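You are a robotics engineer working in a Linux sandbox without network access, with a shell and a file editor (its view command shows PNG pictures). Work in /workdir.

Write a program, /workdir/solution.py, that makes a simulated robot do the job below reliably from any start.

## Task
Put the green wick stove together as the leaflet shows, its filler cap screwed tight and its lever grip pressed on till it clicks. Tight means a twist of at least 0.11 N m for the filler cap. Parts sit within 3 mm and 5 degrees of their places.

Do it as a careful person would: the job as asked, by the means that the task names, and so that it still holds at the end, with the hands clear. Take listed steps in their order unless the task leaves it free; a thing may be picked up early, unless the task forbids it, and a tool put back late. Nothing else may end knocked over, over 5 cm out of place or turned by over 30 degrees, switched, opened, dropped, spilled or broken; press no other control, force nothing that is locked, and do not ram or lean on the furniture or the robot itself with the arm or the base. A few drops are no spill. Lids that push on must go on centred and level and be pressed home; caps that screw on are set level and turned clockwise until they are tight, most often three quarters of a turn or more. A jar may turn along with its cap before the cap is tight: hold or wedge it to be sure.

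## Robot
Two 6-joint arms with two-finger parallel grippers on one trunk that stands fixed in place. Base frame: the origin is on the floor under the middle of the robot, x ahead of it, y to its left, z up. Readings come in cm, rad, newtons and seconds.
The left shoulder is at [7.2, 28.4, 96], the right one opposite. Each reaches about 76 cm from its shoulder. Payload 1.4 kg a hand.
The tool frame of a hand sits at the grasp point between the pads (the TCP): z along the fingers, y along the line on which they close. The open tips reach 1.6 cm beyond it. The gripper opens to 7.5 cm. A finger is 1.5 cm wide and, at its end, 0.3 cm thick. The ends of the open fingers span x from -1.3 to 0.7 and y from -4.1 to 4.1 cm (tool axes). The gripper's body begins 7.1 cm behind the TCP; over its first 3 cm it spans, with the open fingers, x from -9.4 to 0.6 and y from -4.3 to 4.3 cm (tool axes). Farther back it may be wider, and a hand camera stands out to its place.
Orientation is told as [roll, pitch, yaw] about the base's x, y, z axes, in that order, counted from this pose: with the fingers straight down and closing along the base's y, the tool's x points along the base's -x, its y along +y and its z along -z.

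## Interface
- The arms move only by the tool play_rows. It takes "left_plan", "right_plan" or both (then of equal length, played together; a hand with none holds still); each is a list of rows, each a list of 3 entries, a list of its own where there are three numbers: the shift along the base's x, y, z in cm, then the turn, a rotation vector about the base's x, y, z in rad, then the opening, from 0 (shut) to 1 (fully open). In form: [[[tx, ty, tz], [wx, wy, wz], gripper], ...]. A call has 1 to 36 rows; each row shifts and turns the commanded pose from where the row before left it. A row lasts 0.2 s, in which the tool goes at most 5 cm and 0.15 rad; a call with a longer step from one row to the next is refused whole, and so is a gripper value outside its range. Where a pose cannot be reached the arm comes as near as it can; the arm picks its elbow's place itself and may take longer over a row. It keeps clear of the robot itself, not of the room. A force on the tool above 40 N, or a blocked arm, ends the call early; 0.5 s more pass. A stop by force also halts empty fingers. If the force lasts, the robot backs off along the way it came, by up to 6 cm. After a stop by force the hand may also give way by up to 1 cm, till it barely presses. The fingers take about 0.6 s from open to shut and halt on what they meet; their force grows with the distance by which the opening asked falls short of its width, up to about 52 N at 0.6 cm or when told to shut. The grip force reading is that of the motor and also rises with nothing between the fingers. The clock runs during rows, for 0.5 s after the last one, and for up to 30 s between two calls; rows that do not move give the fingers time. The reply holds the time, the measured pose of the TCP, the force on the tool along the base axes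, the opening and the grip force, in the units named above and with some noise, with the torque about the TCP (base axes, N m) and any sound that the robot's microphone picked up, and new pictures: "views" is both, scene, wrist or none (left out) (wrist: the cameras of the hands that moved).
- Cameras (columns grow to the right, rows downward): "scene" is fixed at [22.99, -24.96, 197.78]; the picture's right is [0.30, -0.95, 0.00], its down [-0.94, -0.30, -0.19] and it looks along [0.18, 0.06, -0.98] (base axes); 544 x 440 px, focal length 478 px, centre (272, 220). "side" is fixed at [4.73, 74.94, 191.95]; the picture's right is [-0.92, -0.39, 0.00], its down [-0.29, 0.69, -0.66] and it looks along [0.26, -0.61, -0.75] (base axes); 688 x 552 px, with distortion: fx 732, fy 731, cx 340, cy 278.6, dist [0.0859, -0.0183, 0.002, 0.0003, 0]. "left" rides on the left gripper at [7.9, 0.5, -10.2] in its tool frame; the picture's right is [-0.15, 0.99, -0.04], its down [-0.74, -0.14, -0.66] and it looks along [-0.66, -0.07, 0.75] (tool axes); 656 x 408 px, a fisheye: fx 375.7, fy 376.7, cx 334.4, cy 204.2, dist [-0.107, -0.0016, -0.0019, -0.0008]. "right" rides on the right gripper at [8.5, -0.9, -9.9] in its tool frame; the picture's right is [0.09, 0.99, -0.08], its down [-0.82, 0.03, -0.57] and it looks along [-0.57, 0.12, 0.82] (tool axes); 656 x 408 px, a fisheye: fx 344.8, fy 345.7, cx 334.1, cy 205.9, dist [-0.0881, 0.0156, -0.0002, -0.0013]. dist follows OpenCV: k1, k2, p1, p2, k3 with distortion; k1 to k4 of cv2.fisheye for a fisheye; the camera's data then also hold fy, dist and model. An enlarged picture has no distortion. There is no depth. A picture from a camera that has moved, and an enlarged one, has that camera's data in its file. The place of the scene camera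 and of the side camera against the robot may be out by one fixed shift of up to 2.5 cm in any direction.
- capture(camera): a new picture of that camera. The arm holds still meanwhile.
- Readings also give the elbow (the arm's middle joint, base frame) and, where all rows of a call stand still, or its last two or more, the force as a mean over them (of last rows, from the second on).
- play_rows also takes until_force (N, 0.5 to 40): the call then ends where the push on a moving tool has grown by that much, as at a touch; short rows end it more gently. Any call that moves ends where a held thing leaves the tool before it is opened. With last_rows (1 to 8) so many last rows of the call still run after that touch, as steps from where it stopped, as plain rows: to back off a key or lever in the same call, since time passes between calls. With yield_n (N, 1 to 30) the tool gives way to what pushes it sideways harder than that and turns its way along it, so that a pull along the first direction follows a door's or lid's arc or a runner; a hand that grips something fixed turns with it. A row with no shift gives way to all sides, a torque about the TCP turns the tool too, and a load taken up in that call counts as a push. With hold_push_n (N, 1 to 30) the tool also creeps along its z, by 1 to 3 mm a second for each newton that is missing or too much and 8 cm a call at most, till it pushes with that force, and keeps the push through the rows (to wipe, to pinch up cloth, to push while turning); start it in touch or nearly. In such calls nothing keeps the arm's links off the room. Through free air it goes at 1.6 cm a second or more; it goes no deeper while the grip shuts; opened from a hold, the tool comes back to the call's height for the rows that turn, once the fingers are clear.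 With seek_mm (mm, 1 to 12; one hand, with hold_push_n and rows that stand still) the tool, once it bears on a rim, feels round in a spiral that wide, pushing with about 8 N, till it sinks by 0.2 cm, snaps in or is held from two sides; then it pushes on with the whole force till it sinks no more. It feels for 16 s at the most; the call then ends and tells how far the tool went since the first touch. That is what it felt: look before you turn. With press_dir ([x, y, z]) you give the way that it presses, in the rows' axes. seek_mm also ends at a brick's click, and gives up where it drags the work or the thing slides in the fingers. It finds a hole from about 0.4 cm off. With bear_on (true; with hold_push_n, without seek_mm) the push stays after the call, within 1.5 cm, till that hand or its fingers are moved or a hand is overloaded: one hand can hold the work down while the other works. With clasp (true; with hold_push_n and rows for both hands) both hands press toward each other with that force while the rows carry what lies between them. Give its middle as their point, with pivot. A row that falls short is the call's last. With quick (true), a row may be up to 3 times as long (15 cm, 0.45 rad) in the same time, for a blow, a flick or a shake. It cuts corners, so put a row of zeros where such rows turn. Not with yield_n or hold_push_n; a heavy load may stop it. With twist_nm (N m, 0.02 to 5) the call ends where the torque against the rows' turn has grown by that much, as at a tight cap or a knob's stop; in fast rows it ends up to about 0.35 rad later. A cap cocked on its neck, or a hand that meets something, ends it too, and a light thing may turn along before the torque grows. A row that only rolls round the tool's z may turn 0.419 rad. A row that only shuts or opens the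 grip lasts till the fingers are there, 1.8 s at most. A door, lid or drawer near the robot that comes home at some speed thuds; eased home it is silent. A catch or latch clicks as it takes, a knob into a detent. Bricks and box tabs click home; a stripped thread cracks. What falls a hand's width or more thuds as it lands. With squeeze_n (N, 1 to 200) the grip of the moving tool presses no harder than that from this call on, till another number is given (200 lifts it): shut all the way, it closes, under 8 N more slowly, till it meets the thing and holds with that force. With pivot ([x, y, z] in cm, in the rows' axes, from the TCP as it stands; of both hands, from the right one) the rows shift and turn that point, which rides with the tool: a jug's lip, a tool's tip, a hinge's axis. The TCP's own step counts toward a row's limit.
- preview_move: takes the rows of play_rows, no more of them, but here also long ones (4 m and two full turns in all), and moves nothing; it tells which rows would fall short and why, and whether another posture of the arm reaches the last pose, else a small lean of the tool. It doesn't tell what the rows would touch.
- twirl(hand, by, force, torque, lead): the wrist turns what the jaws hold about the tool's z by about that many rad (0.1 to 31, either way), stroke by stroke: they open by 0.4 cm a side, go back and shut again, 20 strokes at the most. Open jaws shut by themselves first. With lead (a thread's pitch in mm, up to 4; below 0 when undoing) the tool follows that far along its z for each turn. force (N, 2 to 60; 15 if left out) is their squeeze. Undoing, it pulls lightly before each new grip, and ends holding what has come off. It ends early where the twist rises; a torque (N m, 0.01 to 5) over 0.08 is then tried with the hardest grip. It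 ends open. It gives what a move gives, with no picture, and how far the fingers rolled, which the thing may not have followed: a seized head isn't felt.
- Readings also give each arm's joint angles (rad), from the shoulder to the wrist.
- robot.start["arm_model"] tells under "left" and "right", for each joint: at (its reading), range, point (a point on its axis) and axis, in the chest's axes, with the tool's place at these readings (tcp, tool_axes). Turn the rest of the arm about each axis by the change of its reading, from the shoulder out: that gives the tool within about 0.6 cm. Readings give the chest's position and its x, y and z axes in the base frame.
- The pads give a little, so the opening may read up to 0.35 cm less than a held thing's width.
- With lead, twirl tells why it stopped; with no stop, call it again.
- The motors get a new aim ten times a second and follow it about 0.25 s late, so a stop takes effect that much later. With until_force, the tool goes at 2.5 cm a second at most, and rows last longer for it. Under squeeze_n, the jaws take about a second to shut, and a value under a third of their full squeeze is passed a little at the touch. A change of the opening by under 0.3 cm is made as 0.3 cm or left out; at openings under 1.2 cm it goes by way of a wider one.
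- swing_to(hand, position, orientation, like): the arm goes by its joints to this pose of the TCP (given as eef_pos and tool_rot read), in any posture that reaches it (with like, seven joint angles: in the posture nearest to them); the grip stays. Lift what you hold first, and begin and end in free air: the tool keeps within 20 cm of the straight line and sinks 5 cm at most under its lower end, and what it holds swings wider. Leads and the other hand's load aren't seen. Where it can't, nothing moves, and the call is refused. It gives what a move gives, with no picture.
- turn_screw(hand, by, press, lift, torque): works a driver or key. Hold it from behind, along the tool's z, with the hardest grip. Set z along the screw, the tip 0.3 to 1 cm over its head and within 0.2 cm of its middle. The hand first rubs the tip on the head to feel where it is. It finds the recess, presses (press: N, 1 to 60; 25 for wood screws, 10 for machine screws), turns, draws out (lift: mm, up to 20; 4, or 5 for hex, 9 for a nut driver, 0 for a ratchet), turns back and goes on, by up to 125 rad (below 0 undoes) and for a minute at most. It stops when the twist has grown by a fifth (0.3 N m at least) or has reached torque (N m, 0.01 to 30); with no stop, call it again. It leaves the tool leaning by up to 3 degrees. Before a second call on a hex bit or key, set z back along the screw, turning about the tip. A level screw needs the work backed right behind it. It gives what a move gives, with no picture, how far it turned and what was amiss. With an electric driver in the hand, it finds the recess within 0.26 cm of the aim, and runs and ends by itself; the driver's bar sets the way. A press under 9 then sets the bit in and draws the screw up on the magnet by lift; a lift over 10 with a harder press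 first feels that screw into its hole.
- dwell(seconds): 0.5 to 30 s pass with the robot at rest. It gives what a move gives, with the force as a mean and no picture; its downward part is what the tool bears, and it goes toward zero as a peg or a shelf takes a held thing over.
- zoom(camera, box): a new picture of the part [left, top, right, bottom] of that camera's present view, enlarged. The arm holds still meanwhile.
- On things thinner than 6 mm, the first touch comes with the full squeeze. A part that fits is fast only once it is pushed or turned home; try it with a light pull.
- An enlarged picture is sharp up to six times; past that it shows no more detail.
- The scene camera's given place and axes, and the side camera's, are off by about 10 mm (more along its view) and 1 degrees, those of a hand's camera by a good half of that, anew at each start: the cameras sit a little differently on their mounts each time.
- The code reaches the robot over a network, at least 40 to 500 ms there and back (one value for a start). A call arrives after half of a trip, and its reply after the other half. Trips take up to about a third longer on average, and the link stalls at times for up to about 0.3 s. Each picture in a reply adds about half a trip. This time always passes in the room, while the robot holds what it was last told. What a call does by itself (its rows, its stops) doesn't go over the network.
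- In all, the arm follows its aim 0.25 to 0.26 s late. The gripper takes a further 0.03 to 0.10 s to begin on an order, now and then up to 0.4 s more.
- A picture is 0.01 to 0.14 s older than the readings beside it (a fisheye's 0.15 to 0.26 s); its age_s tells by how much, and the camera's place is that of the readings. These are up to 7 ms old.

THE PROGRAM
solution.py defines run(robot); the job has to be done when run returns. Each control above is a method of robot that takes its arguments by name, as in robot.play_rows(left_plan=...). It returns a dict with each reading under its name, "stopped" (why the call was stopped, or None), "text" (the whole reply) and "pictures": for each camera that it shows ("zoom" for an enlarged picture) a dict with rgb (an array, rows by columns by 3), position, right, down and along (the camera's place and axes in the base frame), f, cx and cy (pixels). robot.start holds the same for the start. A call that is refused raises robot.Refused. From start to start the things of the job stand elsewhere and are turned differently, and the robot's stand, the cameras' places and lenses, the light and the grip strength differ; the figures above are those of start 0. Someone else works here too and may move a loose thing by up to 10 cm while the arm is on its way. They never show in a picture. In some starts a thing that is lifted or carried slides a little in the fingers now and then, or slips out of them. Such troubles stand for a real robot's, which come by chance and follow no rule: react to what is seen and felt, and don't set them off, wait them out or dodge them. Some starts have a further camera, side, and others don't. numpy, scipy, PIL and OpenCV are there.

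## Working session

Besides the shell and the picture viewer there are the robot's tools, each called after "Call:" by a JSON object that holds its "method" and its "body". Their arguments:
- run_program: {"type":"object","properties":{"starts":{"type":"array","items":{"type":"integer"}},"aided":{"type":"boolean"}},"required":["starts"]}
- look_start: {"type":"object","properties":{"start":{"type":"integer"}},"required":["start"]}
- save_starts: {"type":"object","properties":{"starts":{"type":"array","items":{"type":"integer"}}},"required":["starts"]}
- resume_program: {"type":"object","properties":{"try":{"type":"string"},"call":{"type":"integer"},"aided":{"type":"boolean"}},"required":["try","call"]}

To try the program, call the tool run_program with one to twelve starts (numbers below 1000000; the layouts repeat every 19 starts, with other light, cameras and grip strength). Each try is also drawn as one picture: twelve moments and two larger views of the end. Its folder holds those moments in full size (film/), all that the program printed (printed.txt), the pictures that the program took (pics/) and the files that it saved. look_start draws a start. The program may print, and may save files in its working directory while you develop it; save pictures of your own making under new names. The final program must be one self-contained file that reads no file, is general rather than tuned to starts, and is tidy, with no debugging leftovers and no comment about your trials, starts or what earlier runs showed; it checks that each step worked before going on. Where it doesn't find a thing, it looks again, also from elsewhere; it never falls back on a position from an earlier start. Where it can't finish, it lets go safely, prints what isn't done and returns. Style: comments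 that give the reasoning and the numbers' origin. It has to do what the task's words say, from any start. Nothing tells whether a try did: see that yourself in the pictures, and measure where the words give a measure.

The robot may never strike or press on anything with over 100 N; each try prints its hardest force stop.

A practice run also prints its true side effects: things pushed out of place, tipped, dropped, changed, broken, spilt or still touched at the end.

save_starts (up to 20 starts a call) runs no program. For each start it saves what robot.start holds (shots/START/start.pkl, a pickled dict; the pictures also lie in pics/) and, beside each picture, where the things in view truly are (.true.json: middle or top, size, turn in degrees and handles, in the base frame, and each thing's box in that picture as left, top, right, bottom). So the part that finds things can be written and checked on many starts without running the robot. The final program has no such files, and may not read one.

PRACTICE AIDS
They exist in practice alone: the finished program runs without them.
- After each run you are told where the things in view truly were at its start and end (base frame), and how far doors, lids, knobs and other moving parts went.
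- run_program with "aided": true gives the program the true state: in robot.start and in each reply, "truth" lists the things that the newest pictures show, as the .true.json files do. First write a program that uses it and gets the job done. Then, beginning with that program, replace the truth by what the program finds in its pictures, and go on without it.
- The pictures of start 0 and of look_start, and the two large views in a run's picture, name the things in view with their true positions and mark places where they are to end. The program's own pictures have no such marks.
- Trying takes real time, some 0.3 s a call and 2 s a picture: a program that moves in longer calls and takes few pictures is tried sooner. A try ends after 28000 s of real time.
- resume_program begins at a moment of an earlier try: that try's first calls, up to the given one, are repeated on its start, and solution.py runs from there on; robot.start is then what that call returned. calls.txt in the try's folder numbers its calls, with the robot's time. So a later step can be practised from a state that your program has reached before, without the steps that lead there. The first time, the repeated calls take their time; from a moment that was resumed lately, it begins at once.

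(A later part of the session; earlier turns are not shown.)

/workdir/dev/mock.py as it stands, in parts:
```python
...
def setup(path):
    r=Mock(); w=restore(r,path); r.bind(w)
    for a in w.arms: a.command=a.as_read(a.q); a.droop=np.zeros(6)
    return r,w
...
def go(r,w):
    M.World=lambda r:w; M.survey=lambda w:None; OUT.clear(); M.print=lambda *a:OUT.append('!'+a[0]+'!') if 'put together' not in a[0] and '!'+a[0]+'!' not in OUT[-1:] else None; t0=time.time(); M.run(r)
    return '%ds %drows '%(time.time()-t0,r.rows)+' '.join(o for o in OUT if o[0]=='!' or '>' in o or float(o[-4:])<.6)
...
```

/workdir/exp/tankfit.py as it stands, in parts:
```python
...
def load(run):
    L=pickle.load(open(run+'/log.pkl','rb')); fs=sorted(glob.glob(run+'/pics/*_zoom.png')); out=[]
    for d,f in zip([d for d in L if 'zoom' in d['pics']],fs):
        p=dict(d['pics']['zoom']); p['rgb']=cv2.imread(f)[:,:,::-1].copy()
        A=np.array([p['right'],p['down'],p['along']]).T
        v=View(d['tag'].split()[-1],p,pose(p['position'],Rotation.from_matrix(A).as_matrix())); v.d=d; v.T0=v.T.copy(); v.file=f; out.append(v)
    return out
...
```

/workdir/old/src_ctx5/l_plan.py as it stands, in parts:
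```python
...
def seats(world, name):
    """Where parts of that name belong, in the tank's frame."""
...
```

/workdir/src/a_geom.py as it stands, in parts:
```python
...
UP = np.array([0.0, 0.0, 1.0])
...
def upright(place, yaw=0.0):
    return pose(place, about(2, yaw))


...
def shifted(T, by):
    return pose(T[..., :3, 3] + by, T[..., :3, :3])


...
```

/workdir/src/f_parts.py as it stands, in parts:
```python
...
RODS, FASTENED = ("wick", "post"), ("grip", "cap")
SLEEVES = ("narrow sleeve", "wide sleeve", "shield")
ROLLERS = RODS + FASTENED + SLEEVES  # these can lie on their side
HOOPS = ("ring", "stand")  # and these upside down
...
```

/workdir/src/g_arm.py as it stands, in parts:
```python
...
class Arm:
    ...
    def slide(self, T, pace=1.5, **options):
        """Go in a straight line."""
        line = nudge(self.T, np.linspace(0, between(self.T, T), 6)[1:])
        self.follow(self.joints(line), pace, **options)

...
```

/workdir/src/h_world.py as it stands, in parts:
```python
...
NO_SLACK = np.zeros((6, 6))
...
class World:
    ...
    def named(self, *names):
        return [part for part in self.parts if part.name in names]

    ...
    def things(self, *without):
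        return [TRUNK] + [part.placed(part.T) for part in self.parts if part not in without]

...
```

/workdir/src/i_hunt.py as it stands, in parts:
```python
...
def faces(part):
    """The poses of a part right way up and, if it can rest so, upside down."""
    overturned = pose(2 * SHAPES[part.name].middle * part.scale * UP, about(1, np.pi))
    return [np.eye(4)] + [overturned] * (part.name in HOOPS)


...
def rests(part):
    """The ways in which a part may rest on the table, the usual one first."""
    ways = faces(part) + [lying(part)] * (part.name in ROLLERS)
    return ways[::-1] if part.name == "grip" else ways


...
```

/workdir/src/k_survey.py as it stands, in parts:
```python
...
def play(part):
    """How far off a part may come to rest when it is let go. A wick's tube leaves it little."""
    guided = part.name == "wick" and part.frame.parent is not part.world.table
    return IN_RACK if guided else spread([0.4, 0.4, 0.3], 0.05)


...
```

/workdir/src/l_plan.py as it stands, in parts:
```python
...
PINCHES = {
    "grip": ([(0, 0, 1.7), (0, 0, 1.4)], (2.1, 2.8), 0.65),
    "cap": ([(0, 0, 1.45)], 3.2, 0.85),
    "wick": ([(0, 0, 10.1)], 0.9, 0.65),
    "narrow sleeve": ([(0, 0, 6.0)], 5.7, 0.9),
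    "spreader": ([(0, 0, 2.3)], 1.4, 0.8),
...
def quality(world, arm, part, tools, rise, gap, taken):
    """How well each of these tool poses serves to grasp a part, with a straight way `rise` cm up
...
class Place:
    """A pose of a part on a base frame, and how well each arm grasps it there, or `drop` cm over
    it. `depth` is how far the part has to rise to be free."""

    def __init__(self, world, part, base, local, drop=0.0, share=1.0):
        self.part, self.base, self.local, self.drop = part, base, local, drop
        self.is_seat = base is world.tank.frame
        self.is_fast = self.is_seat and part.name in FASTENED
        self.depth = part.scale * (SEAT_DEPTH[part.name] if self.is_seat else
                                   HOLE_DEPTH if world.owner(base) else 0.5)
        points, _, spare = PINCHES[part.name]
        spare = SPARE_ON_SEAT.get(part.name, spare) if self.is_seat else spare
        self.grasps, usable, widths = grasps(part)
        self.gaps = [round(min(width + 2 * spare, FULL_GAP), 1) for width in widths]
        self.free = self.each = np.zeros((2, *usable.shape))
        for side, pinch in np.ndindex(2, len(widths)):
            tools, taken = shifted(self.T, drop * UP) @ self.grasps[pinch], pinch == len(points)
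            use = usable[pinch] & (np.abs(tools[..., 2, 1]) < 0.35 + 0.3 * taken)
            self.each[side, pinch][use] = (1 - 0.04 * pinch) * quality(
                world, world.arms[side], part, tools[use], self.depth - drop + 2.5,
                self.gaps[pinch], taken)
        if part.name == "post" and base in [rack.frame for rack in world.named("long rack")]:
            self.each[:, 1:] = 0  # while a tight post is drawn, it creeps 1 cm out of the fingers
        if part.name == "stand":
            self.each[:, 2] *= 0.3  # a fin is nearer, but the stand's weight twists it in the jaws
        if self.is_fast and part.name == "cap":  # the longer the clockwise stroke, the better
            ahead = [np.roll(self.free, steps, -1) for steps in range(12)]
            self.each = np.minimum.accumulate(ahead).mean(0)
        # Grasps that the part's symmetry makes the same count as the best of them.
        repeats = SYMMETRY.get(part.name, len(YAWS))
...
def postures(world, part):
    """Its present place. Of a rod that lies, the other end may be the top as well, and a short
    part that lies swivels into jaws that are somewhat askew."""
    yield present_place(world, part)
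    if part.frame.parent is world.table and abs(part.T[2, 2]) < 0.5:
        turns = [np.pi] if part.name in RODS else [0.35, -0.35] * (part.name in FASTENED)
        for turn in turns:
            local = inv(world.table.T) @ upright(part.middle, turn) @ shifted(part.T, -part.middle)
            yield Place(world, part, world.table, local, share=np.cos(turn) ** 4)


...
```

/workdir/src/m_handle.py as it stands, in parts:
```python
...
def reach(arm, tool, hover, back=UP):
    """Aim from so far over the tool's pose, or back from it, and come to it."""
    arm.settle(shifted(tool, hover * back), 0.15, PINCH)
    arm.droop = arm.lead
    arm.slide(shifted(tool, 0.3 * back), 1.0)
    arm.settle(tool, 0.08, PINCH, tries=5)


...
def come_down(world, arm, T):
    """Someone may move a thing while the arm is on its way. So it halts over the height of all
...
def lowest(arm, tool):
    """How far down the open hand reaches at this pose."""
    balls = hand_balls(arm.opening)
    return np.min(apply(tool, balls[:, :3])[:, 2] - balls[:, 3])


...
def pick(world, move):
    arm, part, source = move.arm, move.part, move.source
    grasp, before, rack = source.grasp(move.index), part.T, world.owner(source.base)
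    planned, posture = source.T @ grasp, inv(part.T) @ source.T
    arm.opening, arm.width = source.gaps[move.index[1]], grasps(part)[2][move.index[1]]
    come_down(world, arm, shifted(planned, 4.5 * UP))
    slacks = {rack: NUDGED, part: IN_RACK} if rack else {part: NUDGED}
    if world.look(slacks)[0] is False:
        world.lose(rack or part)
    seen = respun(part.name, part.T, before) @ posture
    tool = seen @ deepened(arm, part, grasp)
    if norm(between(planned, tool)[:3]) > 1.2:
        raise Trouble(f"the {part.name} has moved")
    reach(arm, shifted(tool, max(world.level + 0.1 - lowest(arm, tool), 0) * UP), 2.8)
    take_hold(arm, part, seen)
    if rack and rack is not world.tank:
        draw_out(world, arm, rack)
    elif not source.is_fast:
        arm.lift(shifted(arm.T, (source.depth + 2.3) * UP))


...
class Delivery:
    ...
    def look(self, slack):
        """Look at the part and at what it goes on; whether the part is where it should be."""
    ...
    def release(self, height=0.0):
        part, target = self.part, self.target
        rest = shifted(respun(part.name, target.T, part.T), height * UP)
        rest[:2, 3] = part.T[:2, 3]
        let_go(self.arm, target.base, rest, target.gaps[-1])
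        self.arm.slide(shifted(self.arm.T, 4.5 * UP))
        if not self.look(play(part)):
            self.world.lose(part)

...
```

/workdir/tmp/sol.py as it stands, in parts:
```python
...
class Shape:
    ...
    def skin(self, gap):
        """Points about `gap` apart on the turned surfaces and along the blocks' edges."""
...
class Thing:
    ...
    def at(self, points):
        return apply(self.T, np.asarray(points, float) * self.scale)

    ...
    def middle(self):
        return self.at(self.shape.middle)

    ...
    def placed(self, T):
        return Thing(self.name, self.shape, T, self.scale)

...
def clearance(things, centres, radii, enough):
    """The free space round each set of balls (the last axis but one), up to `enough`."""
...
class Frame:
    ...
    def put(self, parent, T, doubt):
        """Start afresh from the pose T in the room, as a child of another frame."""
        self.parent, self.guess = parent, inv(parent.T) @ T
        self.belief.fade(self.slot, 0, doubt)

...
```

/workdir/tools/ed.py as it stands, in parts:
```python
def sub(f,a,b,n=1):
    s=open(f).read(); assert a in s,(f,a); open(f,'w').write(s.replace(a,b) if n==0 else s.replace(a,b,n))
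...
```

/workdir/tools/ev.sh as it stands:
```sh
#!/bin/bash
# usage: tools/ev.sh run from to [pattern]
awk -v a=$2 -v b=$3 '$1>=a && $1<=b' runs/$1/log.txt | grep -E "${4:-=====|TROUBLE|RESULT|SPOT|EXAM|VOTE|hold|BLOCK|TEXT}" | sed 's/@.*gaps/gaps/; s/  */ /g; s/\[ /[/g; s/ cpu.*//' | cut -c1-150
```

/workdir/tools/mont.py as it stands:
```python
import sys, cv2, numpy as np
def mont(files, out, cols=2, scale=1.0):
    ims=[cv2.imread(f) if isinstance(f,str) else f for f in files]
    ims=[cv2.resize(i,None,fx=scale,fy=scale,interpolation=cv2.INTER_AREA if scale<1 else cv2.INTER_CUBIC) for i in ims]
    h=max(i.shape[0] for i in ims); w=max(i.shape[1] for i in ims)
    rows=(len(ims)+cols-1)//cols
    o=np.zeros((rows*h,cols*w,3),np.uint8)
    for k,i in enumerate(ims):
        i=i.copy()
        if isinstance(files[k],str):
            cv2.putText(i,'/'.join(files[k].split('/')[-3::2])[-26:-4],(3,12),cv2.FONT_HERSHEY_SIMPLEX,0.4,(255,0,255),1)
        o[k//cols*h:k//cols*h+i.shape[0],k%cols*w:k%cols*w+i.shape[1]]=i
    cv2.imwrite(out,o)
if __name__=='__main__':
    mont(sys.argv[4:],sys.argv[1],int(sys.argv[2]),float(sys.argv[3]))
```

```bash
cd /workdir && tools/ev.sh 042_start53 270 600 | head -50; echo; tools/ev.sh 042_start54 300 345 | head -20; echo; grep DROP runs/042_start*/log.txt | cut -c1-100; tools/ev.sh 042_start41 100 210 | head -30; python tools/mont.py /tmp/m.png 3 0.75 $(ls runs/042_start53/film/*.png | sed -n '6p;12p') $(ls runs/042_start54/film/*.png | sed -n '2p;12p')  $(ls runs/042_start41/film/*.png | sed -n '2p;12p')
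```

```text
281 hold wide sleeve 0.31
286 TROUBLE dropped on purpose gaps [7.5, 0.0]
304 SPOT scene wide sleeve 0.82 [45.61 -57.01 79.41] up 0.0
311 VOTE wide sleeve True [0. 0.05 0.02] [0. -0. 0.17] [0.76, 0.66, 0.81, 0.73]
311 EXAMINE wide sleeve 0.56 [45.62 -56.96 79.44] z [0.39 0.92 0. ]
311 ===== wide sleeve right q 0.74 pinch 1 tilt 45 [45.62 -56.96 79.44] [43.86 -22.17 83.88] SEAT
330 TROUBLE the jaws missed the wide sleeve gaps [7.5, 0.0]
348 SPOT scene wide sleeve 0.64 [46.87 -57.75 79.42] up 0.0
354 VOTE wide sleeve True [0.39 -0.23 0.01] [0.03 -0.01 0.67] [0.7, 0.7, 0.69, 0.7]
354 EXAMINE wide sleeve 0.40 [47.26 -57.98 79.43] z [0.45 0.89 0. ]
367 SPOT side wide sleeve 0.77 [47.18 -57.97 79.42] up 0.0
373 VOTE wide sleeve True [0.05 0.02 0.05] [0.08 -0.04 0.21] [0.72, 0.69, 0.75, 0.76]
373 EXAMINE wide sleeve 0.53 [47.23 -57.95 79.46] z [0.46 0.89 0. ]
373 ===== wide sleeve right q 0.73 pinch 1 tilt 52 [47.23 -57.95 79.46] [43.86 -22.17 83.88] SEAT
390 TROUBLE the jaws missed the wide sleeve gaps [7.5, 0.0]
407 SPOT scene wide sleeve 0.00 [0. 0. 0.] up 1.0
417 SPOT side wide sleeve 0.76 [46.31 -57.42 79.42] up 0.0
424 EXAMINE wide sleeve 0.51 [46.33 -57.43 79.43] z [0.73 0.68 -0. ]
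424 ===== wide sleeve right q 0.61 pinch 1 tilt 60 [46.33 -57.43 79.43] [43.84 -22.18 83.88] SEAT
434 VOTE wide sleeve True [0.01 -0.4 0.01] [0.03 -0.04 -2.58] [0.65, 0.64, 0.82, 0.73]
442 TROUBLE the jaws missed the wide sleeve gaps [7.5, 0.0]
459 SPOT scene wide sleeve 0.00 [0. 0. 0.] up 1.0
468 SPOT side wide sleeve 0.00 [0. 0. 0.] up 1.0
477 SPOT scene wide sleeve 0.00 [0. 0. 0.] up 1.0
486 SPOT side wide sleeve 0.00 [0. 0. 0.] up 1.0
491 SPOT right wide sleeve 0.63 [35.99 -70.39 79.42] up 0.0
497 VOTE wide sleeve False [0.02 0.07 0. ] [-0.01 0. 0.07] [0.79, 0.01, 0.03, 0.05]
497 EXAMINE wide sleeve -0.41 [36.01 -70.32 79.42] z [0.14 0.99 -0. ]
498 TEXT play_rows None right hand out of reach, approached as far as the arm can: row 15 (row 15: the arm would meet the other arm; short by 0.6 cm a
502 SPOT left wide sleeve 0.26 [69.53 -28.7 79.42] up 0.0
505 SPOT left wide sleeve 0.13 [68.85 -41.09 79.42] up 0.0
510 SPOT left wide sleeve 0.41 [60.81 -5.83 79.42] up 0.0
512 SPOT left wide sleeve 0.00 [0. 0. 0.] up 1.0
517 SPOT left wide sleeve 0.67 [37.14 38.25 79.42] up 0.0
523 VOTE wide sleeve False [-0.16 -0.04 0. ] [0.01 -0. 0.06] [0.32, 0.67, 0.6, 0.02]
523 EXAMINE wide sleeve -0.33 [36.98 38.22 79.42] z [0.26 0.96 0. ]
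524 TEXT play_rows None left hand out of reach, approached as far as the arm can: row 15 (row 15: the arm would meet the other arm; short by 0.9 cm an
530 SPOT right wide sleeve 0.24 [65.63 -56.58 79.42] up 0.0
532 SPOT right wide sleeve 0.00 [0. 0. 0.] up 1.0
537 SPOT right wide sleeve 0.53 [33.54 -72.55 79.42] up 0.0
543 VOTE wide sleeve False [-0.03 -0.05 -0. ] [0. -0. -0.04] [0.72, 0.03, 0.06, 0.1]
543 EXAMINE wide sleeve -0.48 [33.51 -72.6 79.42] z [0.41 0.91 0. ]
544 TEXT play_rows None right hand out of reach, approached as far as the arm can: row 10 (row 10: the arm would meet the other arm; short by 0.8 cm a
548 SPOT right wide sleeve 0.40 [45.51 26.13 74.51] up 1.0
553 SPOT right wide sleeve 0.34 [72.44 -17.42 79.42] up 0.0
558 SPOT right wide sleeve 0.58 [59.46 38. 79.42] up 0.0
564 VOTE wide sleeve False [0.97 2.91 0.01] [0. 0. -2.26] [0.05, 0.24, 0.58, 0.1]
564 EXAMINE wide sleeve -0.61 [60.43 40.91 79.42] z [1. -0.1 -0. ]
569 SPOT right wide sleeve 0.38 [71.55 -14.86 79.42] up 0.0
570 TROUBLE the wide sleeve is nowhere to be seen gaps [7.5, 0.99]

311 hold wide sleeve 0.46
316 TROUBLE dropped on purpose gaps [0.0, 7.5]
335 SPOT scene wide sleeve 0.87 [27.6 9.23 79.45] up 0.0
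341 EXAMINE wide sleeve 0.81 [27.65 9.24 79.49] z [-0.33 0.94 -0. ]
341 TROUBLE no hand can get the wide sleeve to a place gaps [1.0, 7.5]

runs/042_start41/log.txt:102 DROP grip [32.36 -5.37 85.73]
runs/042_start44/log.txt:100 DROP narrow sleeve [68.69 31.57 82.65]
runs/042_start44/log.txt:159 DROP spreader [51.16 28.24 84.12]
runs/042_start44/log.txt:391 DROP wide sleeve [ 69.88 -29.59  89.7 ]
runs/042_start44/log.txt:500 DROP shield [ 60.67 -22.99  98.2 ]
runs/042_start45/log.txt:105 DROP grip [44.36 16.82 88.8 ]
runs/042_start45/log.txt:202 DROP cap [ 35.63 -17.    80.91]
runs/042_start46/log.txt:134 DROP grip [ 37.3  -18.89  92.04]
runs/042_start46/log.txt:231 DROP cap [30.19 16.89 85.69]
runs/042_start46/log.txt:524 DROP wick [ 34.32 -50.19  91.56]
runs/042_start53/log.txt:103 DROP narrow sleeve [34.72  9.25 83.69]
runs/042_start53/log.txt:196 DROP spreader [41.78  3.22 92.51]
runs/042_start53/log.txt:284 DROP wide sleeve [ 51.85 -42.49  88.45]
runs/042_start54/log.txt:141 DROP narrow sleeve [40.7  53.84 84.89]
runs/042_start54/log.txt:201 DROP spreader [36.6  41.29 91.78]
runs/042_start54/log.txt:314 DROP wide sleeve [30.33  0.54 85.57]
104 TROUBLE dropped on purpose gaps [0.0, 7.5]
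122 SPOT scene grip 0.74 [28.73 -8.37 74.39] up 1.0
128 VOTE grip False [0.57 0.28 0. ] [-0. 0. 0.03] [0.11, 0.2, 0.6, 0.62]
128 EXAMINE grip -0.38 [29.3 -8.09 74.39] z [0. 0. 1.]
139 SPOT side grip 0.00 [0. 0. 0.] up 1.0
148 SPOT scene grip 0.00 [0. 0. 0.] up 1.0
157 SPOT side grip 0.00 [0. 0. 0.] up 1.0
159 SPOT left grip 0.00 [0. 0. 0.] up 1.0
161 SPOT left grip 0.00 [0. 0. 0.] up 1.0
164 SPOT right grip 0.00 [0. 0. 0.] up 1.0
166 SPOT right grip 0.00 [0. 0. 0.] up 1.0
172 SPOT left grip 0.00 [0. 0. 0.] up 1.0
174 SPOT left grip 0.00 [0. 0. 0.] up 1.0
178 SPOT left grip 0.51 [26.63 14.18 75.15] up 0.1
184 VOTE grip False [0.07 2.24 0.02] [0. -0. 6.98] [0.0, 0.04, 0.67, 0.51]
184 EXAMINE grip -0.41 [26.7 16.42 75.17] z [0.48 0.87 0.12]
185 TEXT play_rows None left hand out of reach, approached as far as the arm can: row 9 (row 9: the arm would meet the other arm; short by 0.4 cm and 
187 SPOT left grip 0.00 [0. 0. 0.] up 1.0
189 SPOT left grip 0.00 [0. 0. 0.] up 1.0
192 SPOT right grip 0.00 [0. 0. 0.] up 1.0
194 SPOT right grip 0.00 [0. 0. 0.] up 1.0
196 SPOT right grip 0.00 [0. 0. 0.] up 1.0
198 SPOT right grip 0.00 [0. 0. 0.] up 1.0
200 SPOT right grip 0.00 [0. 0. 0.] up 1.0
202 SPOT right grip 0.00 [0. 0. 0.] up 1.0
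205 SPOT right grip 0.10 [28.32 16.88 74.39] up 1.0
207 SPOT right grip 0.00 [0. 0. 0.] up 1.0
208 TROUBLE the grip is nowhere to be seen gaps [1.0, 7.5]
```

View /tmp/m.png

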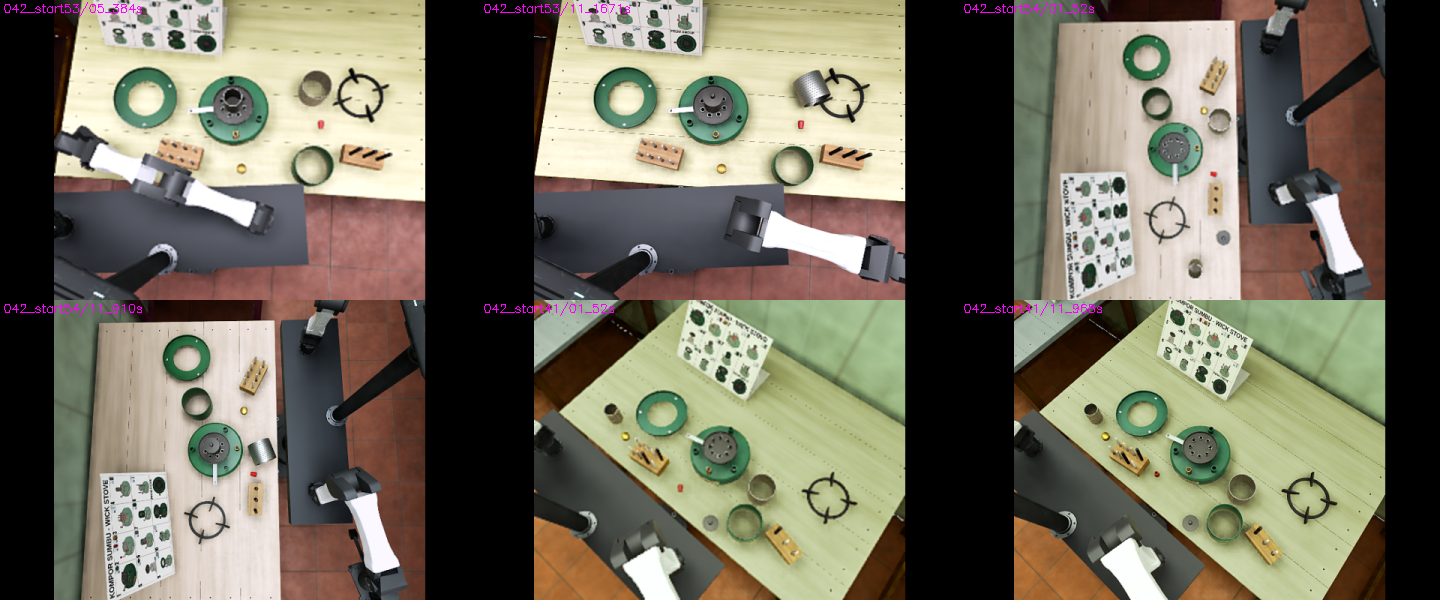

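```bash
cd /workdir/dev && cat synth.py; sed -n 1,200p mock.py; (OMP_NUM_THREADS=1 timeout 560 python synth.py 200 220 > /tmp/s1.txt 2>&1 &  OMP_NUM_THREADS=1 timeout 560 python synth.py 220 240 > /tmp/s2.txt 2>&1; wait); cat /tmp/s1.txt /tmp/s2.txt | grep -v "^The" | cut -c1-170
```

```text
"""Offline: planner on synthetic layouts. python synth.py from to"""
from mock import *
seen,data=pickle.load(open('../tmp/layouts.pkl','rb'))
def layout(seed):
    g=np.random.default_rng(seed); r,w=setup(seen[seed%19]+'/ck_survey.pkl')
    order=['tank','leaflet','ring','stand','long rack','short rack','shield','wide sleeve','narrow sleeve','spreader','grip','cap']
    while True:
        placed=[]
        for n in order:
            p=w.named(n)[0]; T0=p.T; m0=p.middle*[1,1,0]
            for k in range(200):
                x,y,_,_,yaw=data[n][g.integers(19)]; c=np.r_[[x,y]+g.normal(0,4,2),0]; v=np.array(data[n])
                yaw=g.uniform(-180,180) if n in('grip','stand','ring') else yaw+g.normal(0,8 if n!='leaflet' else 0)
                T=upright(c,yaw*DEG-yaw_of(T0))@shifted(T0,-m0); th=p.placed(T); sk=th.at(th.shape.skin(1.))[:,:2]
                if sk[:,0].min()<17.5 or not v[:,0].min()-1<c[0]<v[:,0].max()+1 or min(norm(c[:2]-[7.2,s*28.4]) for s in(1,-1))>v[:,2].max(): continue
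                H=ConvexHull(sk).equations
                if all(cdist(sk,o).min()>1.8 and (o@H[:,:2].T+H[:,2]).max(1).min()>0 and (sk@h[:,:2].T+h[:,2]).max(1).min()>0 for o,h in placed): break
            else: break
            p.frame.put(w.table,T,NO_SLACK); placed.append((sk,H))
        else: break
    rods=w.named(*RODS)
    for rod,n in zip(rods,g.permutation([p.name for p in rods])): rod.name=str(n); rod.shape=SHAPES[rod.name]
    w.top=ConvexHull(extent(*w.parts)[:,:2]).equations
    return r,w
if __name__=='__main__':
    for s in ([int(a) for a in sys.argv[1].split(',')] if len(sys.argv)==2 else range(int(sys.argv[1]),int(sys.argv[2]))):
        try: print(s,go(*layout(s)),flush=True)
        except Exception: print(s,'CRASH',traceback.format_exc(),flush=True)
"""Offline smoke test: perfect robot, no pictures. python dev/mock.py runs/X [runs/Y ...]"""
from harness import *
import harness, n_job as M
from n_job import *
class Mock:
    class Refused(Exception): pass
    def bind(s,w): s.w=w; s.T={a.side:a.as_read(a.q) for a in w.arms}; s.gap={a.side:a.gap for a in w.arms}; s.rows=0; s.path=[]; s.n=0; s.low=0
    def reply(s):
        r=dict(stopped=None,text='heard: snap')
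        for k,T in s.T.items(): r.update({k+'_eef_pos':T[:3,3],k+'_tool_rot':Rotation.from_matrix(T[:3,:3]@FINGERS_DOWN.T).as_euler('xyz'),k+'_finger_gap':s.gap[k],k+'_ft_force':[0,0,0],k+'_moment':[0,0,.4*(s.n>45)]})
        return r
    def dwell(s,**k): return s.reply()
    def play_rows(s,**k):
        for a in s.w.arms:
            rows=k.get(a.side+'_plan',[]); assert len(rows)<=36
            for d,r,g in rows:
                assert norm(d)<=5 and norm(r)<=.15 and 0<=g<=1,(d,r,g); s.T[a.side]=nudge(s.T[a.side],np.r_[d,r]); s.rows+=1; s.path.append((a.side,s.T[a.side]))
            if rows:
                s.gap[a.side]=g*7.5
                if g==0:
                    s.gap[a.side]=a.width-.1
        return s.reply()
def setup(path):
    r=Mock(); w=restore(r,path); r.bind(w)
    for a in w.arms: a.command=a.as_read(a.q); a.droop=np.zeros(6)
    return r,w
World.close_up=lambda s,*a,**k:None
World.match=lambda s,*a,**k:None
World.look=lambda s,slacks,*a,**k:[True]*len(slacks)
def bear(s,T,F,p,**k): s.world.robot.n+=1; s.follow(s.joints(shifted(T,-.02*UP)),3.)
Arm.bear=bear
import k_survey
def ret(w):
    for p in list(w.missing): admit(w,p,[])
k_survey.retrieve=ret
OUT=[]; carry0=M.carry
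def carry2(w,m):
    w.robot.part=m.part; OUT.append('%s:%s%s%s/%.2f'%(m.part.name[:3],m.arm.side[0],'' if m.target.is_seat else '>','D'*int(m.target.drop),m.value)); carry0(w,m)
M.carry=carry2
def go(r,w):
    M.World=lambda r:w; M.survey=lambda w:None; OUT.clear(); M.print=lambda *a:OUT.append('!'+a[0]+'!') if 'put together' not in a[0] and '!'+a[0]+'!' not in OUT[-1:] else None; t0=time.time(); M.run(r)
    return '%ds %drows '%(time.time()-t0,r.rows)+' '.join(o for o in OUT if o[0]=='!' or '>' in o or float(o[-4:])<.6)
if __name__=='__main__':
    for d in sys.argv[1:]:
        if os.path.exists(d+'/ck_survey.pkl'): print(d[-2:],go(*setup(d+'/ck_survey.pkl')),flush=True)
200 19s 2150rows 
201 21s 2407rows gri:l>/0.33 sta:l/0.41
202 15s 2110rows sta:r/0.58
203 17s 2198rows shi:r/0.59 sta:r/0.51
204 17s 2249rows spr:l>/0.70 sta:r/0.51
205 16s 2179rows sta:r/0.54
206 21s 2334rows sta:r/0.53
207 34s 2321rows shi:r>/0.11 shi:r>/1.02 gri:r>/0.49 sta:l/0.39
208 20s 2286rows gri:l/0.57 shi:r/0.59
209 27s 2390rows gri:r>/0.55 cap:l>/0.65 sta:l/0.42
210 35s 2651rows cap:r>/0.69 shi:r/0.52 sta:r>/0.19 !stand: the right arm has no free way! sta:r>/0.28 sta:r/0.42
211 27s 2280rows gri:l>/0.53 sta:l>/0.38
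212 22s 2167rows sta:r/0.51
213 23s 2129rows 
214 20s 2193rows sta:l/0.53
215 23s 2490rows gri:l>/0.66 cap:r>/0.67 shi:r/0.58 sta:l/0.56
216 21s 2277rows gri:r/0.51 nar:l>/0.70 sta:r/0.48
217 29s 2551rows gri:r>/0.35 cap:l>/0.68 nar:l>/0.69 spr:l>/0.70 sta:r/0.41
218 23s 2143rows shi:r/0.58 sta:r/0.28
219 21s 2055rows sta:r/0.52
220 21s 2274rows spr:l>/0.70
221 26s 72rows !grip: no hand can get the grip to a place! !Stopped: the grip can't be put in. Not done: grip, cap, wick, narrow sleeve, spreader, wide sleeve, shield, po
222 19s 2241rows sta:l>/0.31 sta:r/0.50
223 17s 2195rows shi:r/0.59 sta:r/0.50
224 18s 2368rows gri:r/0.55 sta:r/0.52
225 22s 2426rows gri:l>/0.47 sta:r/0.55
226 22s 2137rows shi:r/0.57 sta:l/0.39
227 23s 2396rows gri:r>/0.50 nar:l>/0.69 spr:l>/0.69 shi:r/0.59 sta:r/0.50
228 35s 2411rows shi:r>/0.09 shi:r>/0.95 gri:l>/0.32 sta:r/0.42
229 23s 2303rows shi:r/0.59 sta:r/0.48
230 22s 2280rows sta:r/0.55
231 23s 2195rows gri:r>/0.65 sta:r/0.47
232 29s 2354rows gri:r>/0.56 spr:l>/0.70 sta:r/0.41
233 21s 2225rows sta:l/0.53
234 31s 2470rows gri:l/0.56 nar:l>/0.71 spr:l>/0.71 sta:l>/0.43
235 26s 2224rows gri:l>/0.35 sta:r/0.57
236 22s 2072rows sta:l/0.39
237 26s 2176rows wic:l/0.59 wic:l/0.59 wic:l/0.59 shi:r/0.59 sta:r/0.43
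238 25s 2267rows gri:l/0.57 rin:l>/0.67 sta:r/0.52
239 25s 2195rows sta:r/0.44
```

```bash
cd /workdir && cp -r src old/src_ctx10 && cat tools/ed.py tools/dev.py && sed -n 1,200p dev/harness.py | cut -c1-220 && ls runs/042_start53/ck_t* runs/042_start54/ck_t* runs/042_start41/ck_t* runs/042_start4[56]/ck_t2* && tools/ev.sh 042_start46 230 262
```

```text
def sub(f,a,b,n=1):
    s=open(f).read(); assert a in s,(f,a); open(f,'w').write(s.replace(a,b) if n==0 else s.replace(a,b,n))
def cut(f,a,b,new):
    """replace from the start of a up to (not including) b; b None = end of file"""
    s=open(f).read(); i=s.index(a); j=len(s) if b is None else s.index(b,i+1); open(f,'w').write(s[:i]+new+s[j:])
import sys
open('/workdir/solution.py','w').write('''import sys,os; sys.path.insert(0,'/workdir/dev')
from harness import *
def run(robot):
    full(robot,*%s.get(int(os.getcwd().split('start')[-1]),()))
'''%(sys.argv[1] if len(sys.argv)>1 else '{}'))
"""Dev wrapper: logs calls and sightings of the program in src/ without touching it."""
import sys,time,pickle,os,json,glob,importlib,traceback,re
sys.path[:0]=['/workdir/src','/workdir/tools','/workdir/dev']
import numpy as np, cv2
np.set_printoptions(precision=2,suppress=True,linewidth=220)
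S=dict(n=0,f=None,k=0,truth={},t=0,t0=time.time())
def log(*a):
    if S['f'] is None: S['f']=open('log.txt','w',buffering=1)
    print('%d'%S['n'],*a,file=S['f'])
class Spy:
    def __init__(s,robot): s.r=robot; s.start=robot.start; s.Refused=robot.Refused
    def __getattr__(s,k):
        if k.startswith('__') or k=='r': raise AttributeError(k)
        def f(**kw):
            try: r=getattr(s.r,k)(**kw)
            except s.Refused as e: S['n']+=1; log('REFUSED',k,e); raise
            S['n']+=1; S['t']=r.get('time_s',S['t'])
            if r.get('truth'): S['truth']=r['truth']
            extra=[l for l in r['text'].split('\n') if l.strip() and not re.match(r'(time_s|left_|right_|chest |left joints|right joints|stops so far)',l)] if 'time_s' in r else []
            if extra or r.get('stopped'): log('TEXT',k,r.get('stopped'),' | '.join(extra)[:400])
            if 'out of reach' in r['text']: log('  AT',*[(r[a+'_eef_pos'],r[a+'_tool_rot'],r[a+'_joint angles'] if a+'_joint angles' in r else '') for a in('left','right')],[v[:14] for v in kw.values()] if 0 else '')
            return r
        return f
def draw(v,ols):
    im=v.rgb[:,:,::-1].copy()
    for o in ols:
        if not len(o): continue
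        px=v.project(o.thing.at(o.own)); ok=o.search(2.)[1]>.33
        for p,k in zip(px,ok): cv2.circle(im,tuple(np.round(p*8).astype(int)),7,(255,255,0) if k else (255,0,255),-1,cv2.LINE_AA,3)
    return im[::-1,::-1] if v.name in('left','right') else im
def patch(M):
    W=M.World; sight,match,settle=W.sight,W.match,M.Arm.settle
    def match2(s,*a,**k): S['fit']=match(s,*a,**k); return S['fit']
    def sight2(s,view,part,*a,**k):
        S['fit']=None; L0=part.frame.local; g0=part.frame.guess; C=view and s.cameras[view.name].T
        r=sight(s,view,part,*a,**k); f=S['fit']; S['k']+=1
        if f and f.count:
            log(' see#%d'%S['k'],view.name,part.name,r,'sup %.2f n%d sh%.2f'%(f.support,f.count,f.outline.share),'step',f.step[:3],f.step[3:6]/M.DEG,'sw %.3f'%f.step[7],'LOOSE' if part.frame.guess is not g0 else '')
            T=view.T; view.T=C; cv2.imwrite('s%04d.jpg'%S['k'],draw(view,[f.outline]),[1,80]); view.T=T
        else: log(' see',view and view.name,part.name,r)
        return r
    locate=W.locate
    def locate2(s,views,part,slack):
        k=S['k']; T=part.T; r=locate(s,views,part,slack)
        if S['k']-k>len(views): e=M.between(T,part.T); log('  VOTE',part.name,r,e[:3],e[3:]/M.DEG,[round(float(s.margin(v,part)+.6),2) for v in views])
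        return r
    W.locate=locate2
    def settle2(s,*a,**k):
        n=S['n']; r=settle(s,*a,**k); log(' settle',s.side,'%.3f'%r,'calls',S['n']-n,'F',s.force,'strain',s.strain[:3]); return r
    W.match,W.sight,M.Arm.settle=match2,sight2,settle2
def save(world,tag):
    r=world.robot; world.robot=None; pickle.dump((world,r.start,S['n']+S.get('base',0)),open(f'ck_{tag}.pkl','wb')); world.robot=r
    log('CHECKPOINT',tag,'sim',S['t'],'real',round(time.time()-S['t0']))
def restore(robot,path):
    world,start,S['base']=pickle.load(open(path,'rb')); robot.start=start; world.robot=robot
    import f_parts
    for p in world.parts: p.shape=f_parts.SHAPES[p.name]
    world.top=f_parts.ConvexHull(np.concatenate([p.at(p.shape.extent)[:,:2] for p in world.parts])).equations if not hasattr(world,'top') else world.top
    for a in world.arms: a.__dict__.pop('strain',0); a.__dict__.setdefault('droop',np.zeros(6)); a.__dict__.setdefault('command',a.as_read(a.q))
    D=world.__dict__
    for k,v in dict(random=np.random.default_rng(0),missing=[],sounds=[],mishaps=0,pulled=False).items(): D.setdefault(k,v)
    if 'tank' not in D: world.tank=world.named('tank')[0]
    for p in world.parts+world.missing: p.__dict__.setdefault('known',True); p.__dict__.setdefault('examined',[]); p.__dict__.setdefault('home',None); p.__dict__.setdefault('searches',0)
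    for a in world.arms: a.__dict__.setdefault('width',a.gap+.1); a.shoulder=f_parts.Balls(a.linkage.foot[None,:3,3],np.array([5.5])); a.linkage.limits[2,0]=a.linkage.crook+0.2
    return world
def report(world):
    for p in world.parts: log('  ',p.name,p.middle,'yaw %.0f'%np.degrees(np.arctan2(p.T[1,0],p.T[0,0])))
    b=world.belief; log('scale %.4f level %.2f'%(world.scale,world.level))
    for a in world.arms: log(a.side,'zeros',b.x[a.zeros]*57.3,'sd',np.sqrt(np.diag(b.P)[a.zeros])*57.3,'cam',b.x[a.camera.slot][:3],'sd',np.sqrt(np.diag(b.P)[a.camera.slot][:3]))

def patch2(M):
    """log the job's steps and keep a checkpoint before each move"""
    import k_survey,m_handle,l_plan,j_route
    carry,inspect,get_clear,spot,survey,advance=M.carry,M.inspect,M.get_clear,k_survey.spot,M.survey,M.advance
    def advance2(w,name): save(w,str(S['n']+S.get('base',0))); advance(w,name)
    def carry2(w,m):
        log('=====',m.part.name,m.arm.side,'q %.2f'%m.value,'pinch',m.index[1],'tilt',round(M.TILTS[m.index[2]]/M.DEG),m.part.T[:3,3],m.target.T[:3,3],'SEAT' if m.target.is_seat else 'stop','cpu',round(time.process_time(
    def inspect2(w,p):
        e=M.between(M.respun(p.name,p.seat,p.frame.local),p.frame.local); log('RESULT',p.name,'%.2f'%M.misfit(p,w.tank.T@p.seat),e[:3],e[3:]/M.DEG); inspect(w,p)
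    def get_clear2(w):
        if sys.exc_info()[0]: log('TROUBLE',sys.exc_info()[1],'@',' '.join('%s:%d'%(f.name,f.lineno) for f in traceback.extract_tb(sys.exc_info()[2])[3:]),'gaps',[a.gap for a in w.arms]); save(w,'t%d'%(S['n']+S.get('base
        get_clear(w)
    ex=k_survey.examine
    def ex2(w,p,b,T): r=ex(w,p,b,T); log('EXAMINE',p.name,'%.2f'%r[0],r[2][:3,3],'z',r[2][:3,2]); return r
    k_survey.examine=ex2
    def spot2(w,v,p,*a): r=spot(w,v,p,*a); log('SPOT',v.name,p.name,'%.2f'%r[0],r[1][:3,3],'up %.1f'%r[1][2,2]); return r
    def survey2(w): survey(w); report(w); log('rods',sorted(round(float(p.like_post),2) for p in w.named('wick','post'))); save(w,'survey')
    M.carry,M.inspect,M.get_clear,k_survey.spot,M.survey,M.advance=carry2,inspect2,get_clear2,spot2,survey2,advance2
    to=M.hand_over
    def to2(w,p,s): log('===== HAND OVER',p.name,p.T[:3,3]); to(w,p,s); log('HANDED',p.name,p.T[:3,3],p.T[:3,2])
    M.hand_over=to2
    D=M.Delivery; check,sink,bear,hold=D.check,D.sink,M.Arm.bear,m_handle.take_hold
    def check2(s): r=check(s); log('  check %.2f h %.2f gap %.2f'%(r,s.height,s.arm.gap)); return r
    def sink2(s,*a): r=sink(s,*a); log('  sink',r if r else 'BLOCKED','h %.2f'%s.height,s.arm.force); return r
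    def bear2(s,T,F,p,**k): bear(s,T,F,p,**k); log('  bear %.0f z %.2f'%(F[2],s.T[2,3]),s.force,'Mz',s.moment[2])
    def hold2(a,p,*k): hold(a,p,*k); log('  hold',p.name,a.gap)
    D.check,D.sink,M.Arm.bear,m_handle.take_hold=check2,sink2,bear2,hold2
def full(robot,ck=None,steps=None,trial=None,before=None):
    import n_job as M
    patch(M); patch2(M); robot=Spy(robot)
    if steps: M.STEPS=steps
    if ck:
        w=restore(robot,'/workdir/runs/'+ck); M.World=lambda r: w; M.survey=before or (lambda w: None)
    if trial:
        import trials; sv=M.survey
        def sv2(w): sv(w); getattr(trials,trial[0])(w,*trial[1:])
        M.survey=sv2
    try: M.run(robot)
    except Exception: log('CRASH',traceback.format_exc()); print('CRASH')
    log('END sim',S['t'],'real',round(time.time()-S['t0']),'cpu',round(time.process_time()))
def old_view(w,run,call):
    """the zoom picture of that call as a View, with its arm put where it was"""
    from PIL import Image; import n_job as M
    z=[int(l.split()[0]) for l in open(run+'/calls.txt') if l.split()[-1]=='zoom']
    fs=sorted(glob.glob(run+'/pics/*_zoom.png'),key=lambda f:int(os.path.basename(f).split('_')[0])); f=fs[z.index(call)-len(z)]
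    d=json.load(open(f[:-3]+'json')); d['rgb']=np.array(Image.open(f).convert('RGB')); C=M.camera_pose(d)
    def cost(n):
        c=w.cameras[n]
        return M.norm(C[:3,3]-(c.T if c.parent is None else c.parent.foot.T)[:3,3])
    name=min(w.cameras,key=cost)
    for l in open(run+'/log.txt'):
        p=l.split()
        if p[0]==str(call) and p[1].startswith('see'): name=p[2]; break
    c=w.cameras[name]
    if c.parent is not None:
        a=c.parent; a.q=a.linkage.inverse(M.inv(a.linkage.foot)@C@M.inv(c.guess)); a.links=a.q+a.linkage.sag(a.q)
    return M.View(name,d,c.T)
runs/042_start41/ck_t104.pkl
runs/042_start41/ck_t208.pkl
runs/042_start41/ck_t353.pkl
runs/042_start41/ck_t359.pkl
runs/042_start41/ck_t364.pkl
runs/042_start41/ck_t369.pkl
runs/042_start41/ck_t374.pkl
runs/042_start41/ck_t379.pkl
runs/042_start45/ck_t204.pkl
runs/042_start45/ck_t282.pkl
runs/042_start46/ck_t2138.pkl
runs/042_start46/ck_t2200.pkl
runs/042_start46/ck_t233.pkl
runs/042_start53/ck_t105.pkl
runs/042_start53/ck_t138.pkl
runs/042_start53/ck_t198.pkl
runs/042_start53/ck_t286.pkl
runs/042_start53/ck_t330.pkl
runs/042_start53/ck_t390.pkl
runs/042_start53/ck_t442.pkl
runs/042_start53/ck_t570.pkl
runs/042_start53/ck_t592.pkl
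runs/042_start53/ck_t717.pkl
runs/042_start53/ck_t739.pkl
runs/042_start54/ck_t143.pkl
runs/042_start54/ck_t203.pkl
runs/042_start54/ck_t258.pkl
runs/042_start54/ck_t316.pkl
runs/042_start54/ck_t341.pkl
runs/042_start54/ck_t365.pkl
runs/042_start54/ck_t390.pkl
runs/042_start54/ck_t424.pkl
runs/042_start54/ck_t458.pkl
runs/042_start54/ck_t493.pkl
runs/042_start54/ck_t527.pkl
runs/042_start54/ck_t96.pkl
232 TEXT play_rows None heard: thud
233 TROUBLE dropped on purpose gaps [3.31, 0.0]
254 SPOT scene cap 1.00 [30.26 16.8 74.02] up 1.0
261 VOTE cap True [0.03 0.11 -0.08] [0.18 -0.09 -2.07] [1.0, 1.0, 1.0, 1.0]
261 EXAMINE cap 1.60 [30.29 16.9 73.94] z [-0. -0. 1.]
261 ===== cap right q 1.02 pinch 0 tilt 22 [30.29 16.9 73.94] [39.19 -17.83 81.23] SEAT
```

```bash
cd /workdir && python - <<'E'
import sys; sys.path.insert(0,'tools')
from ed import *
sub('src/i_hunt.py','''[overturned] * (part.name in HOOPS)''','''[overturned] * (part.name in (*HOOPS, "grip"))''')
sub('src/l_plan.py','''    it. `depth` is how far the part has to rise to be free."""''','''    it. `depth` is how far the part has to rise to be free, and `back` the way that frees the open
    hand: up, but for a finger in a sleeve that lies."""''')
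sub('src/l_plan.py','''        points, _, spare = PINCHES[part.name]
        spare = SPARE''','''        is_tunnel = part.name in SLEEVES[1:] and self.T[2, 2] < 0.5
        self.back = self.T[:3, 2] if is_tunnel else UP
        points, _, spare = PINCHES[part.name]
        spare = SPARE''')
sub('src/l_plan.py','''            self.each[side, pinch][use] = (1 - 0.04 * pinch) * quality(
                world, world.arms[side], part, tools[use], self.depth - drop + 2.5,
                self.gaps[pinch], taken)
''','''            self.each[side, pinch][use] = (1 - 0.04 * pinch) * np.min([
                quality(world, world.arms[side], part, shifted(tools[use], out * self.back),
                        self.depth - drop + 2.5, self.gaps[pinch], taken)
                for out in [0] + [4.5] * int(is_tunnel)], 0)
''')
sub('src/l_plan.py','''    """Its present place. Of a rod that lies, the other end may be the top as well, and a short
    part that lies swivels into jaws that are somewhat askew."""''','''    """Its present place. Of a rod or sleeve that lies, the other end may be the top as well, and
    a short part that lies swivels into jaws that are somewhat askew."""''')
sub('src/l_plan.py','''        turns = [np.pi] if part.name in RODS else [0.35, -0.35] * (part.name in FASTENED)
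        for turn in turns:''','''        for turn in [0.35, -0.35] if part.name in FASTENED else [np.pi] * (part.name in ROLLERS):''')
sub('src/m_handle.py','''    come_down(world, arm, shifted(planned, 4.5 * UP))''','''    come_down(world, arm, shifted(planned, 4.5 * source.back))''')
sub('src/m_handle.py','''    reach(arm, shifted(tool, max(world.level + 0.1 - lowest(arm, tool), 0) * UP), 2.8)
''','''    tool = shifted(tool, max(world.level + 0.1 - lowest(arm, tool), 0) * UP)
    reach(arm, tool, 2.8, source.back)
''')
sub('src/m_handle.py','''        self.arm.slide(shifted(self.arm.T, 4.5 * UP))
        if not self.look(play(part)):''','''        self.arm.slide(shifted(self.arm.T, 4.5 * target.back))
        if not self.look(play(part)):''')
E
grep -n "HOOPS" src/*.py; cat > dev/t_lie.py <<'E'
"""Offline: planner on fallen parts at random places. python t_lie.py name rest_index count"""
from mock import *
import l_plan
seen,data=pickle.load(open('../tmp/layouts.pkl','rb'))
name,k,n=sys.argv[1],int(sys.argv[2]),int(sys.argv[3]); ALL=M.STEPS
for s in range(n):
    g=np.random.default_rng(s); r,w=setup(seen[s%19]+'/ck_survey.pkl')
    for nm in ALL[:ALL.index(name)]:
        for p,seat in zip(w.named(nm),seats(nm,w.scale)): p.frame.put(w.tank.frame,w.tank.T@seat,NO_SLACK); p.seat=seat
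    p=w.named(name)[0]; c=p.T[:3,3]
    while True:
        T=upright(np.r_[c[:2]+g.normal(0,6,2),w.level],g.uniform(0,6.3))@rests(p)[k]; th=p.placed(T)
        if clearance(w.things(p),th.at(th.shape.skin(1.)),0.,1.)>.1 and T[0,3]>20: break
    p.frame.put(w.table,T,NO_SLACK); M.STEPS=(name,)
    print(s,p.middle.round(),T[:3,2],go(r,w)[:150],flush=True)
E
cd dev; (OMP_NUM_THREADS=1 timeout 560 python t_lie.py "wide sleeve" 1 14 > /tmp/s1.txt 2>&1 &  OMP_NUM_THREADS=1 timeout 560 python t_lie.py grip 1 10 > /tmp/s2.txt 2>&1; wait); cat /tmp/s1.txt /tmp/s2.txt | grep -v "^The" | cut -c1-170
```

```text
src/f_parts.py:85:HOOPS = ("ring", "stand")  # and these upside down
src/i_hunt.py:23:    return [np.eye(4)] + [overturned] * (part.name in (*HOOPS, "grip"))
src/n_job.py:66:    elif name in HOOPS:
0 [ 59. -40.  79.] [0.97 0.26 0.  ] 32s 72rows !wide sleeve: no hand can get the wide sleeve to a place! !Stopped: the wide sleeve can't be put in. Not done: wide sleeve.
1 [ 30. -26.  78.] [0.62 0.79 0.  ] 2s 244rows 
2 [ 31. -42.  79.] [ 0.41 -0.91  0.  ] 1s 242rows 
3 [ 65. -35.  79.] [-0.99 -0.11  0.  ] 26s 72rows !wide sleeve: no hand can get the wide sleeve to a place! !Stopped: the wide sleeve can't be put in. Not done: wide slee
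4 [ 46. -33.  79.] [ 0.99 -0.13  0.  ] 24s 72rows !wide sleeve: no hand can get the wide sleeve to a place! !Stopped: the wide sleeve can't be put in. Not done: wide slee
5 [ 30. -18.  78.] [-0.99 -0.1   0.  ] 26s 72rows !wide sleeve: no hand can get the wide sleeve to a place! !Stopped: the wide sleeve can't be put in. Not done: wide slee
6 [ 73. -27.  78.] [-0.68  0.73  0.  ] 18s 243rows !wide sleeve: no hand can get the wide sleeve to a place! !Stopped: the wide sleeve can't be put in. Not done: wide sle
7 [ 50. -43.  78.] [ 0.17 -0.98  0.  ] 26s 258rows !wide sleeve: no hand can get the wide sleeve to a place! !Stopped: the wide sleeve can't be put in. Not done: wide sle
8 [ 42. -57.  79.] [-0.42  0.91  0.  ] 21s 72rows !wide sleeve: no hand can get the wide sleeve to a place! !Stopped: the wide sleeve can't be put in. Not done: wide slee
9 [ 40. -31.  78.] [-0.79 -0.61  0.  ] 19s 72rows !wide sleeve: no hand can get the wide sleeve to a place! !Stopped: the wide sleeve can't be put in. Not done: wide slee
10 [ 28. -38.  79.] [ 0.49 -0.87  0.  ] 1s 233rows 
11 [ 41. -31.  78.] [ 0.91 -0.42  0.  ] 25s 72rows !wide sleeve: no hand can get the wide sleeve to a place! !Stopped: the wide sleeve can't be put in. Not done: wide sle
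12 [ 53. -35.  79.] [0.37 0.93 0.  ] 0s 222rows 
13 [ 34. -24.  79.] [ 0.4  -0.92  0.  ] 1s 220rows 
0 [ 48. -31.  76.] [ 0.  0. -1.] 44s 267rows !grip: no hand can get the grip to a place! !Stopped: the grip can't be put in. Not done: grip.!
1 [ 41. -27.  75.] [ 0.  0. -1.] 52s 237rows !grip: no hand can get the grip to a place! !Stopped: the grip can't be put in. Not done: grip.!
2 [ 22. -30.  76.] [-0.  0. -1.] 29s 72rows !grip: no hand can get the grip to a place! !Stopped: the grip can't be put in. Not done: grip.!
3 [ 38. -29.  76.] [ 0. -0. -1.] 35s 223rows !grip: no hand can get the grip to a place! !Stopped: the grip can't be put in. Not done: grip.!
4 [33. -6. 75.] [ 0. -0. -1.] 32s 558rows nar:l>/0.11 nar:l>/1.09 !grip: no hand can get the grip to a place! !Stopped: the grip can't be put in. Not done: grip.!
5 [31.  7. 75.] [-0. -0. -1.] 39s 318rows nar:l>/0.11 nar:l>/1.10 !grip: no hand can get the grip to a place! !Stopped: the grip can't be put in. Not done: grip.!
6 [ 46. -21.  75.] [-0.  0. -1.] 22s 72rows !grip: no hand can get the grip to a place! !Stopped: the grip can't be put in. Not done: grip.!
7 [33. 21. 75.] [ 0. -0. -1.] 27s 72rows !grip: no hand can get the grip to a place! !Stopped: the grip can't be put in. Not done: grip.!
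8 [ 27. -40.  75.] [-0.  0. -1.] 32s 72rows !grip: no hand can get the grip to a place! !Stopped: the grip can't be put in. Not done: grip.!
9 [69. -6. 75.] [-0. -0. -1.] 30s 220rows !grip: no hand can get the grip to a place! !Stopped: the grip can't be put in. Not done: grip.!
```

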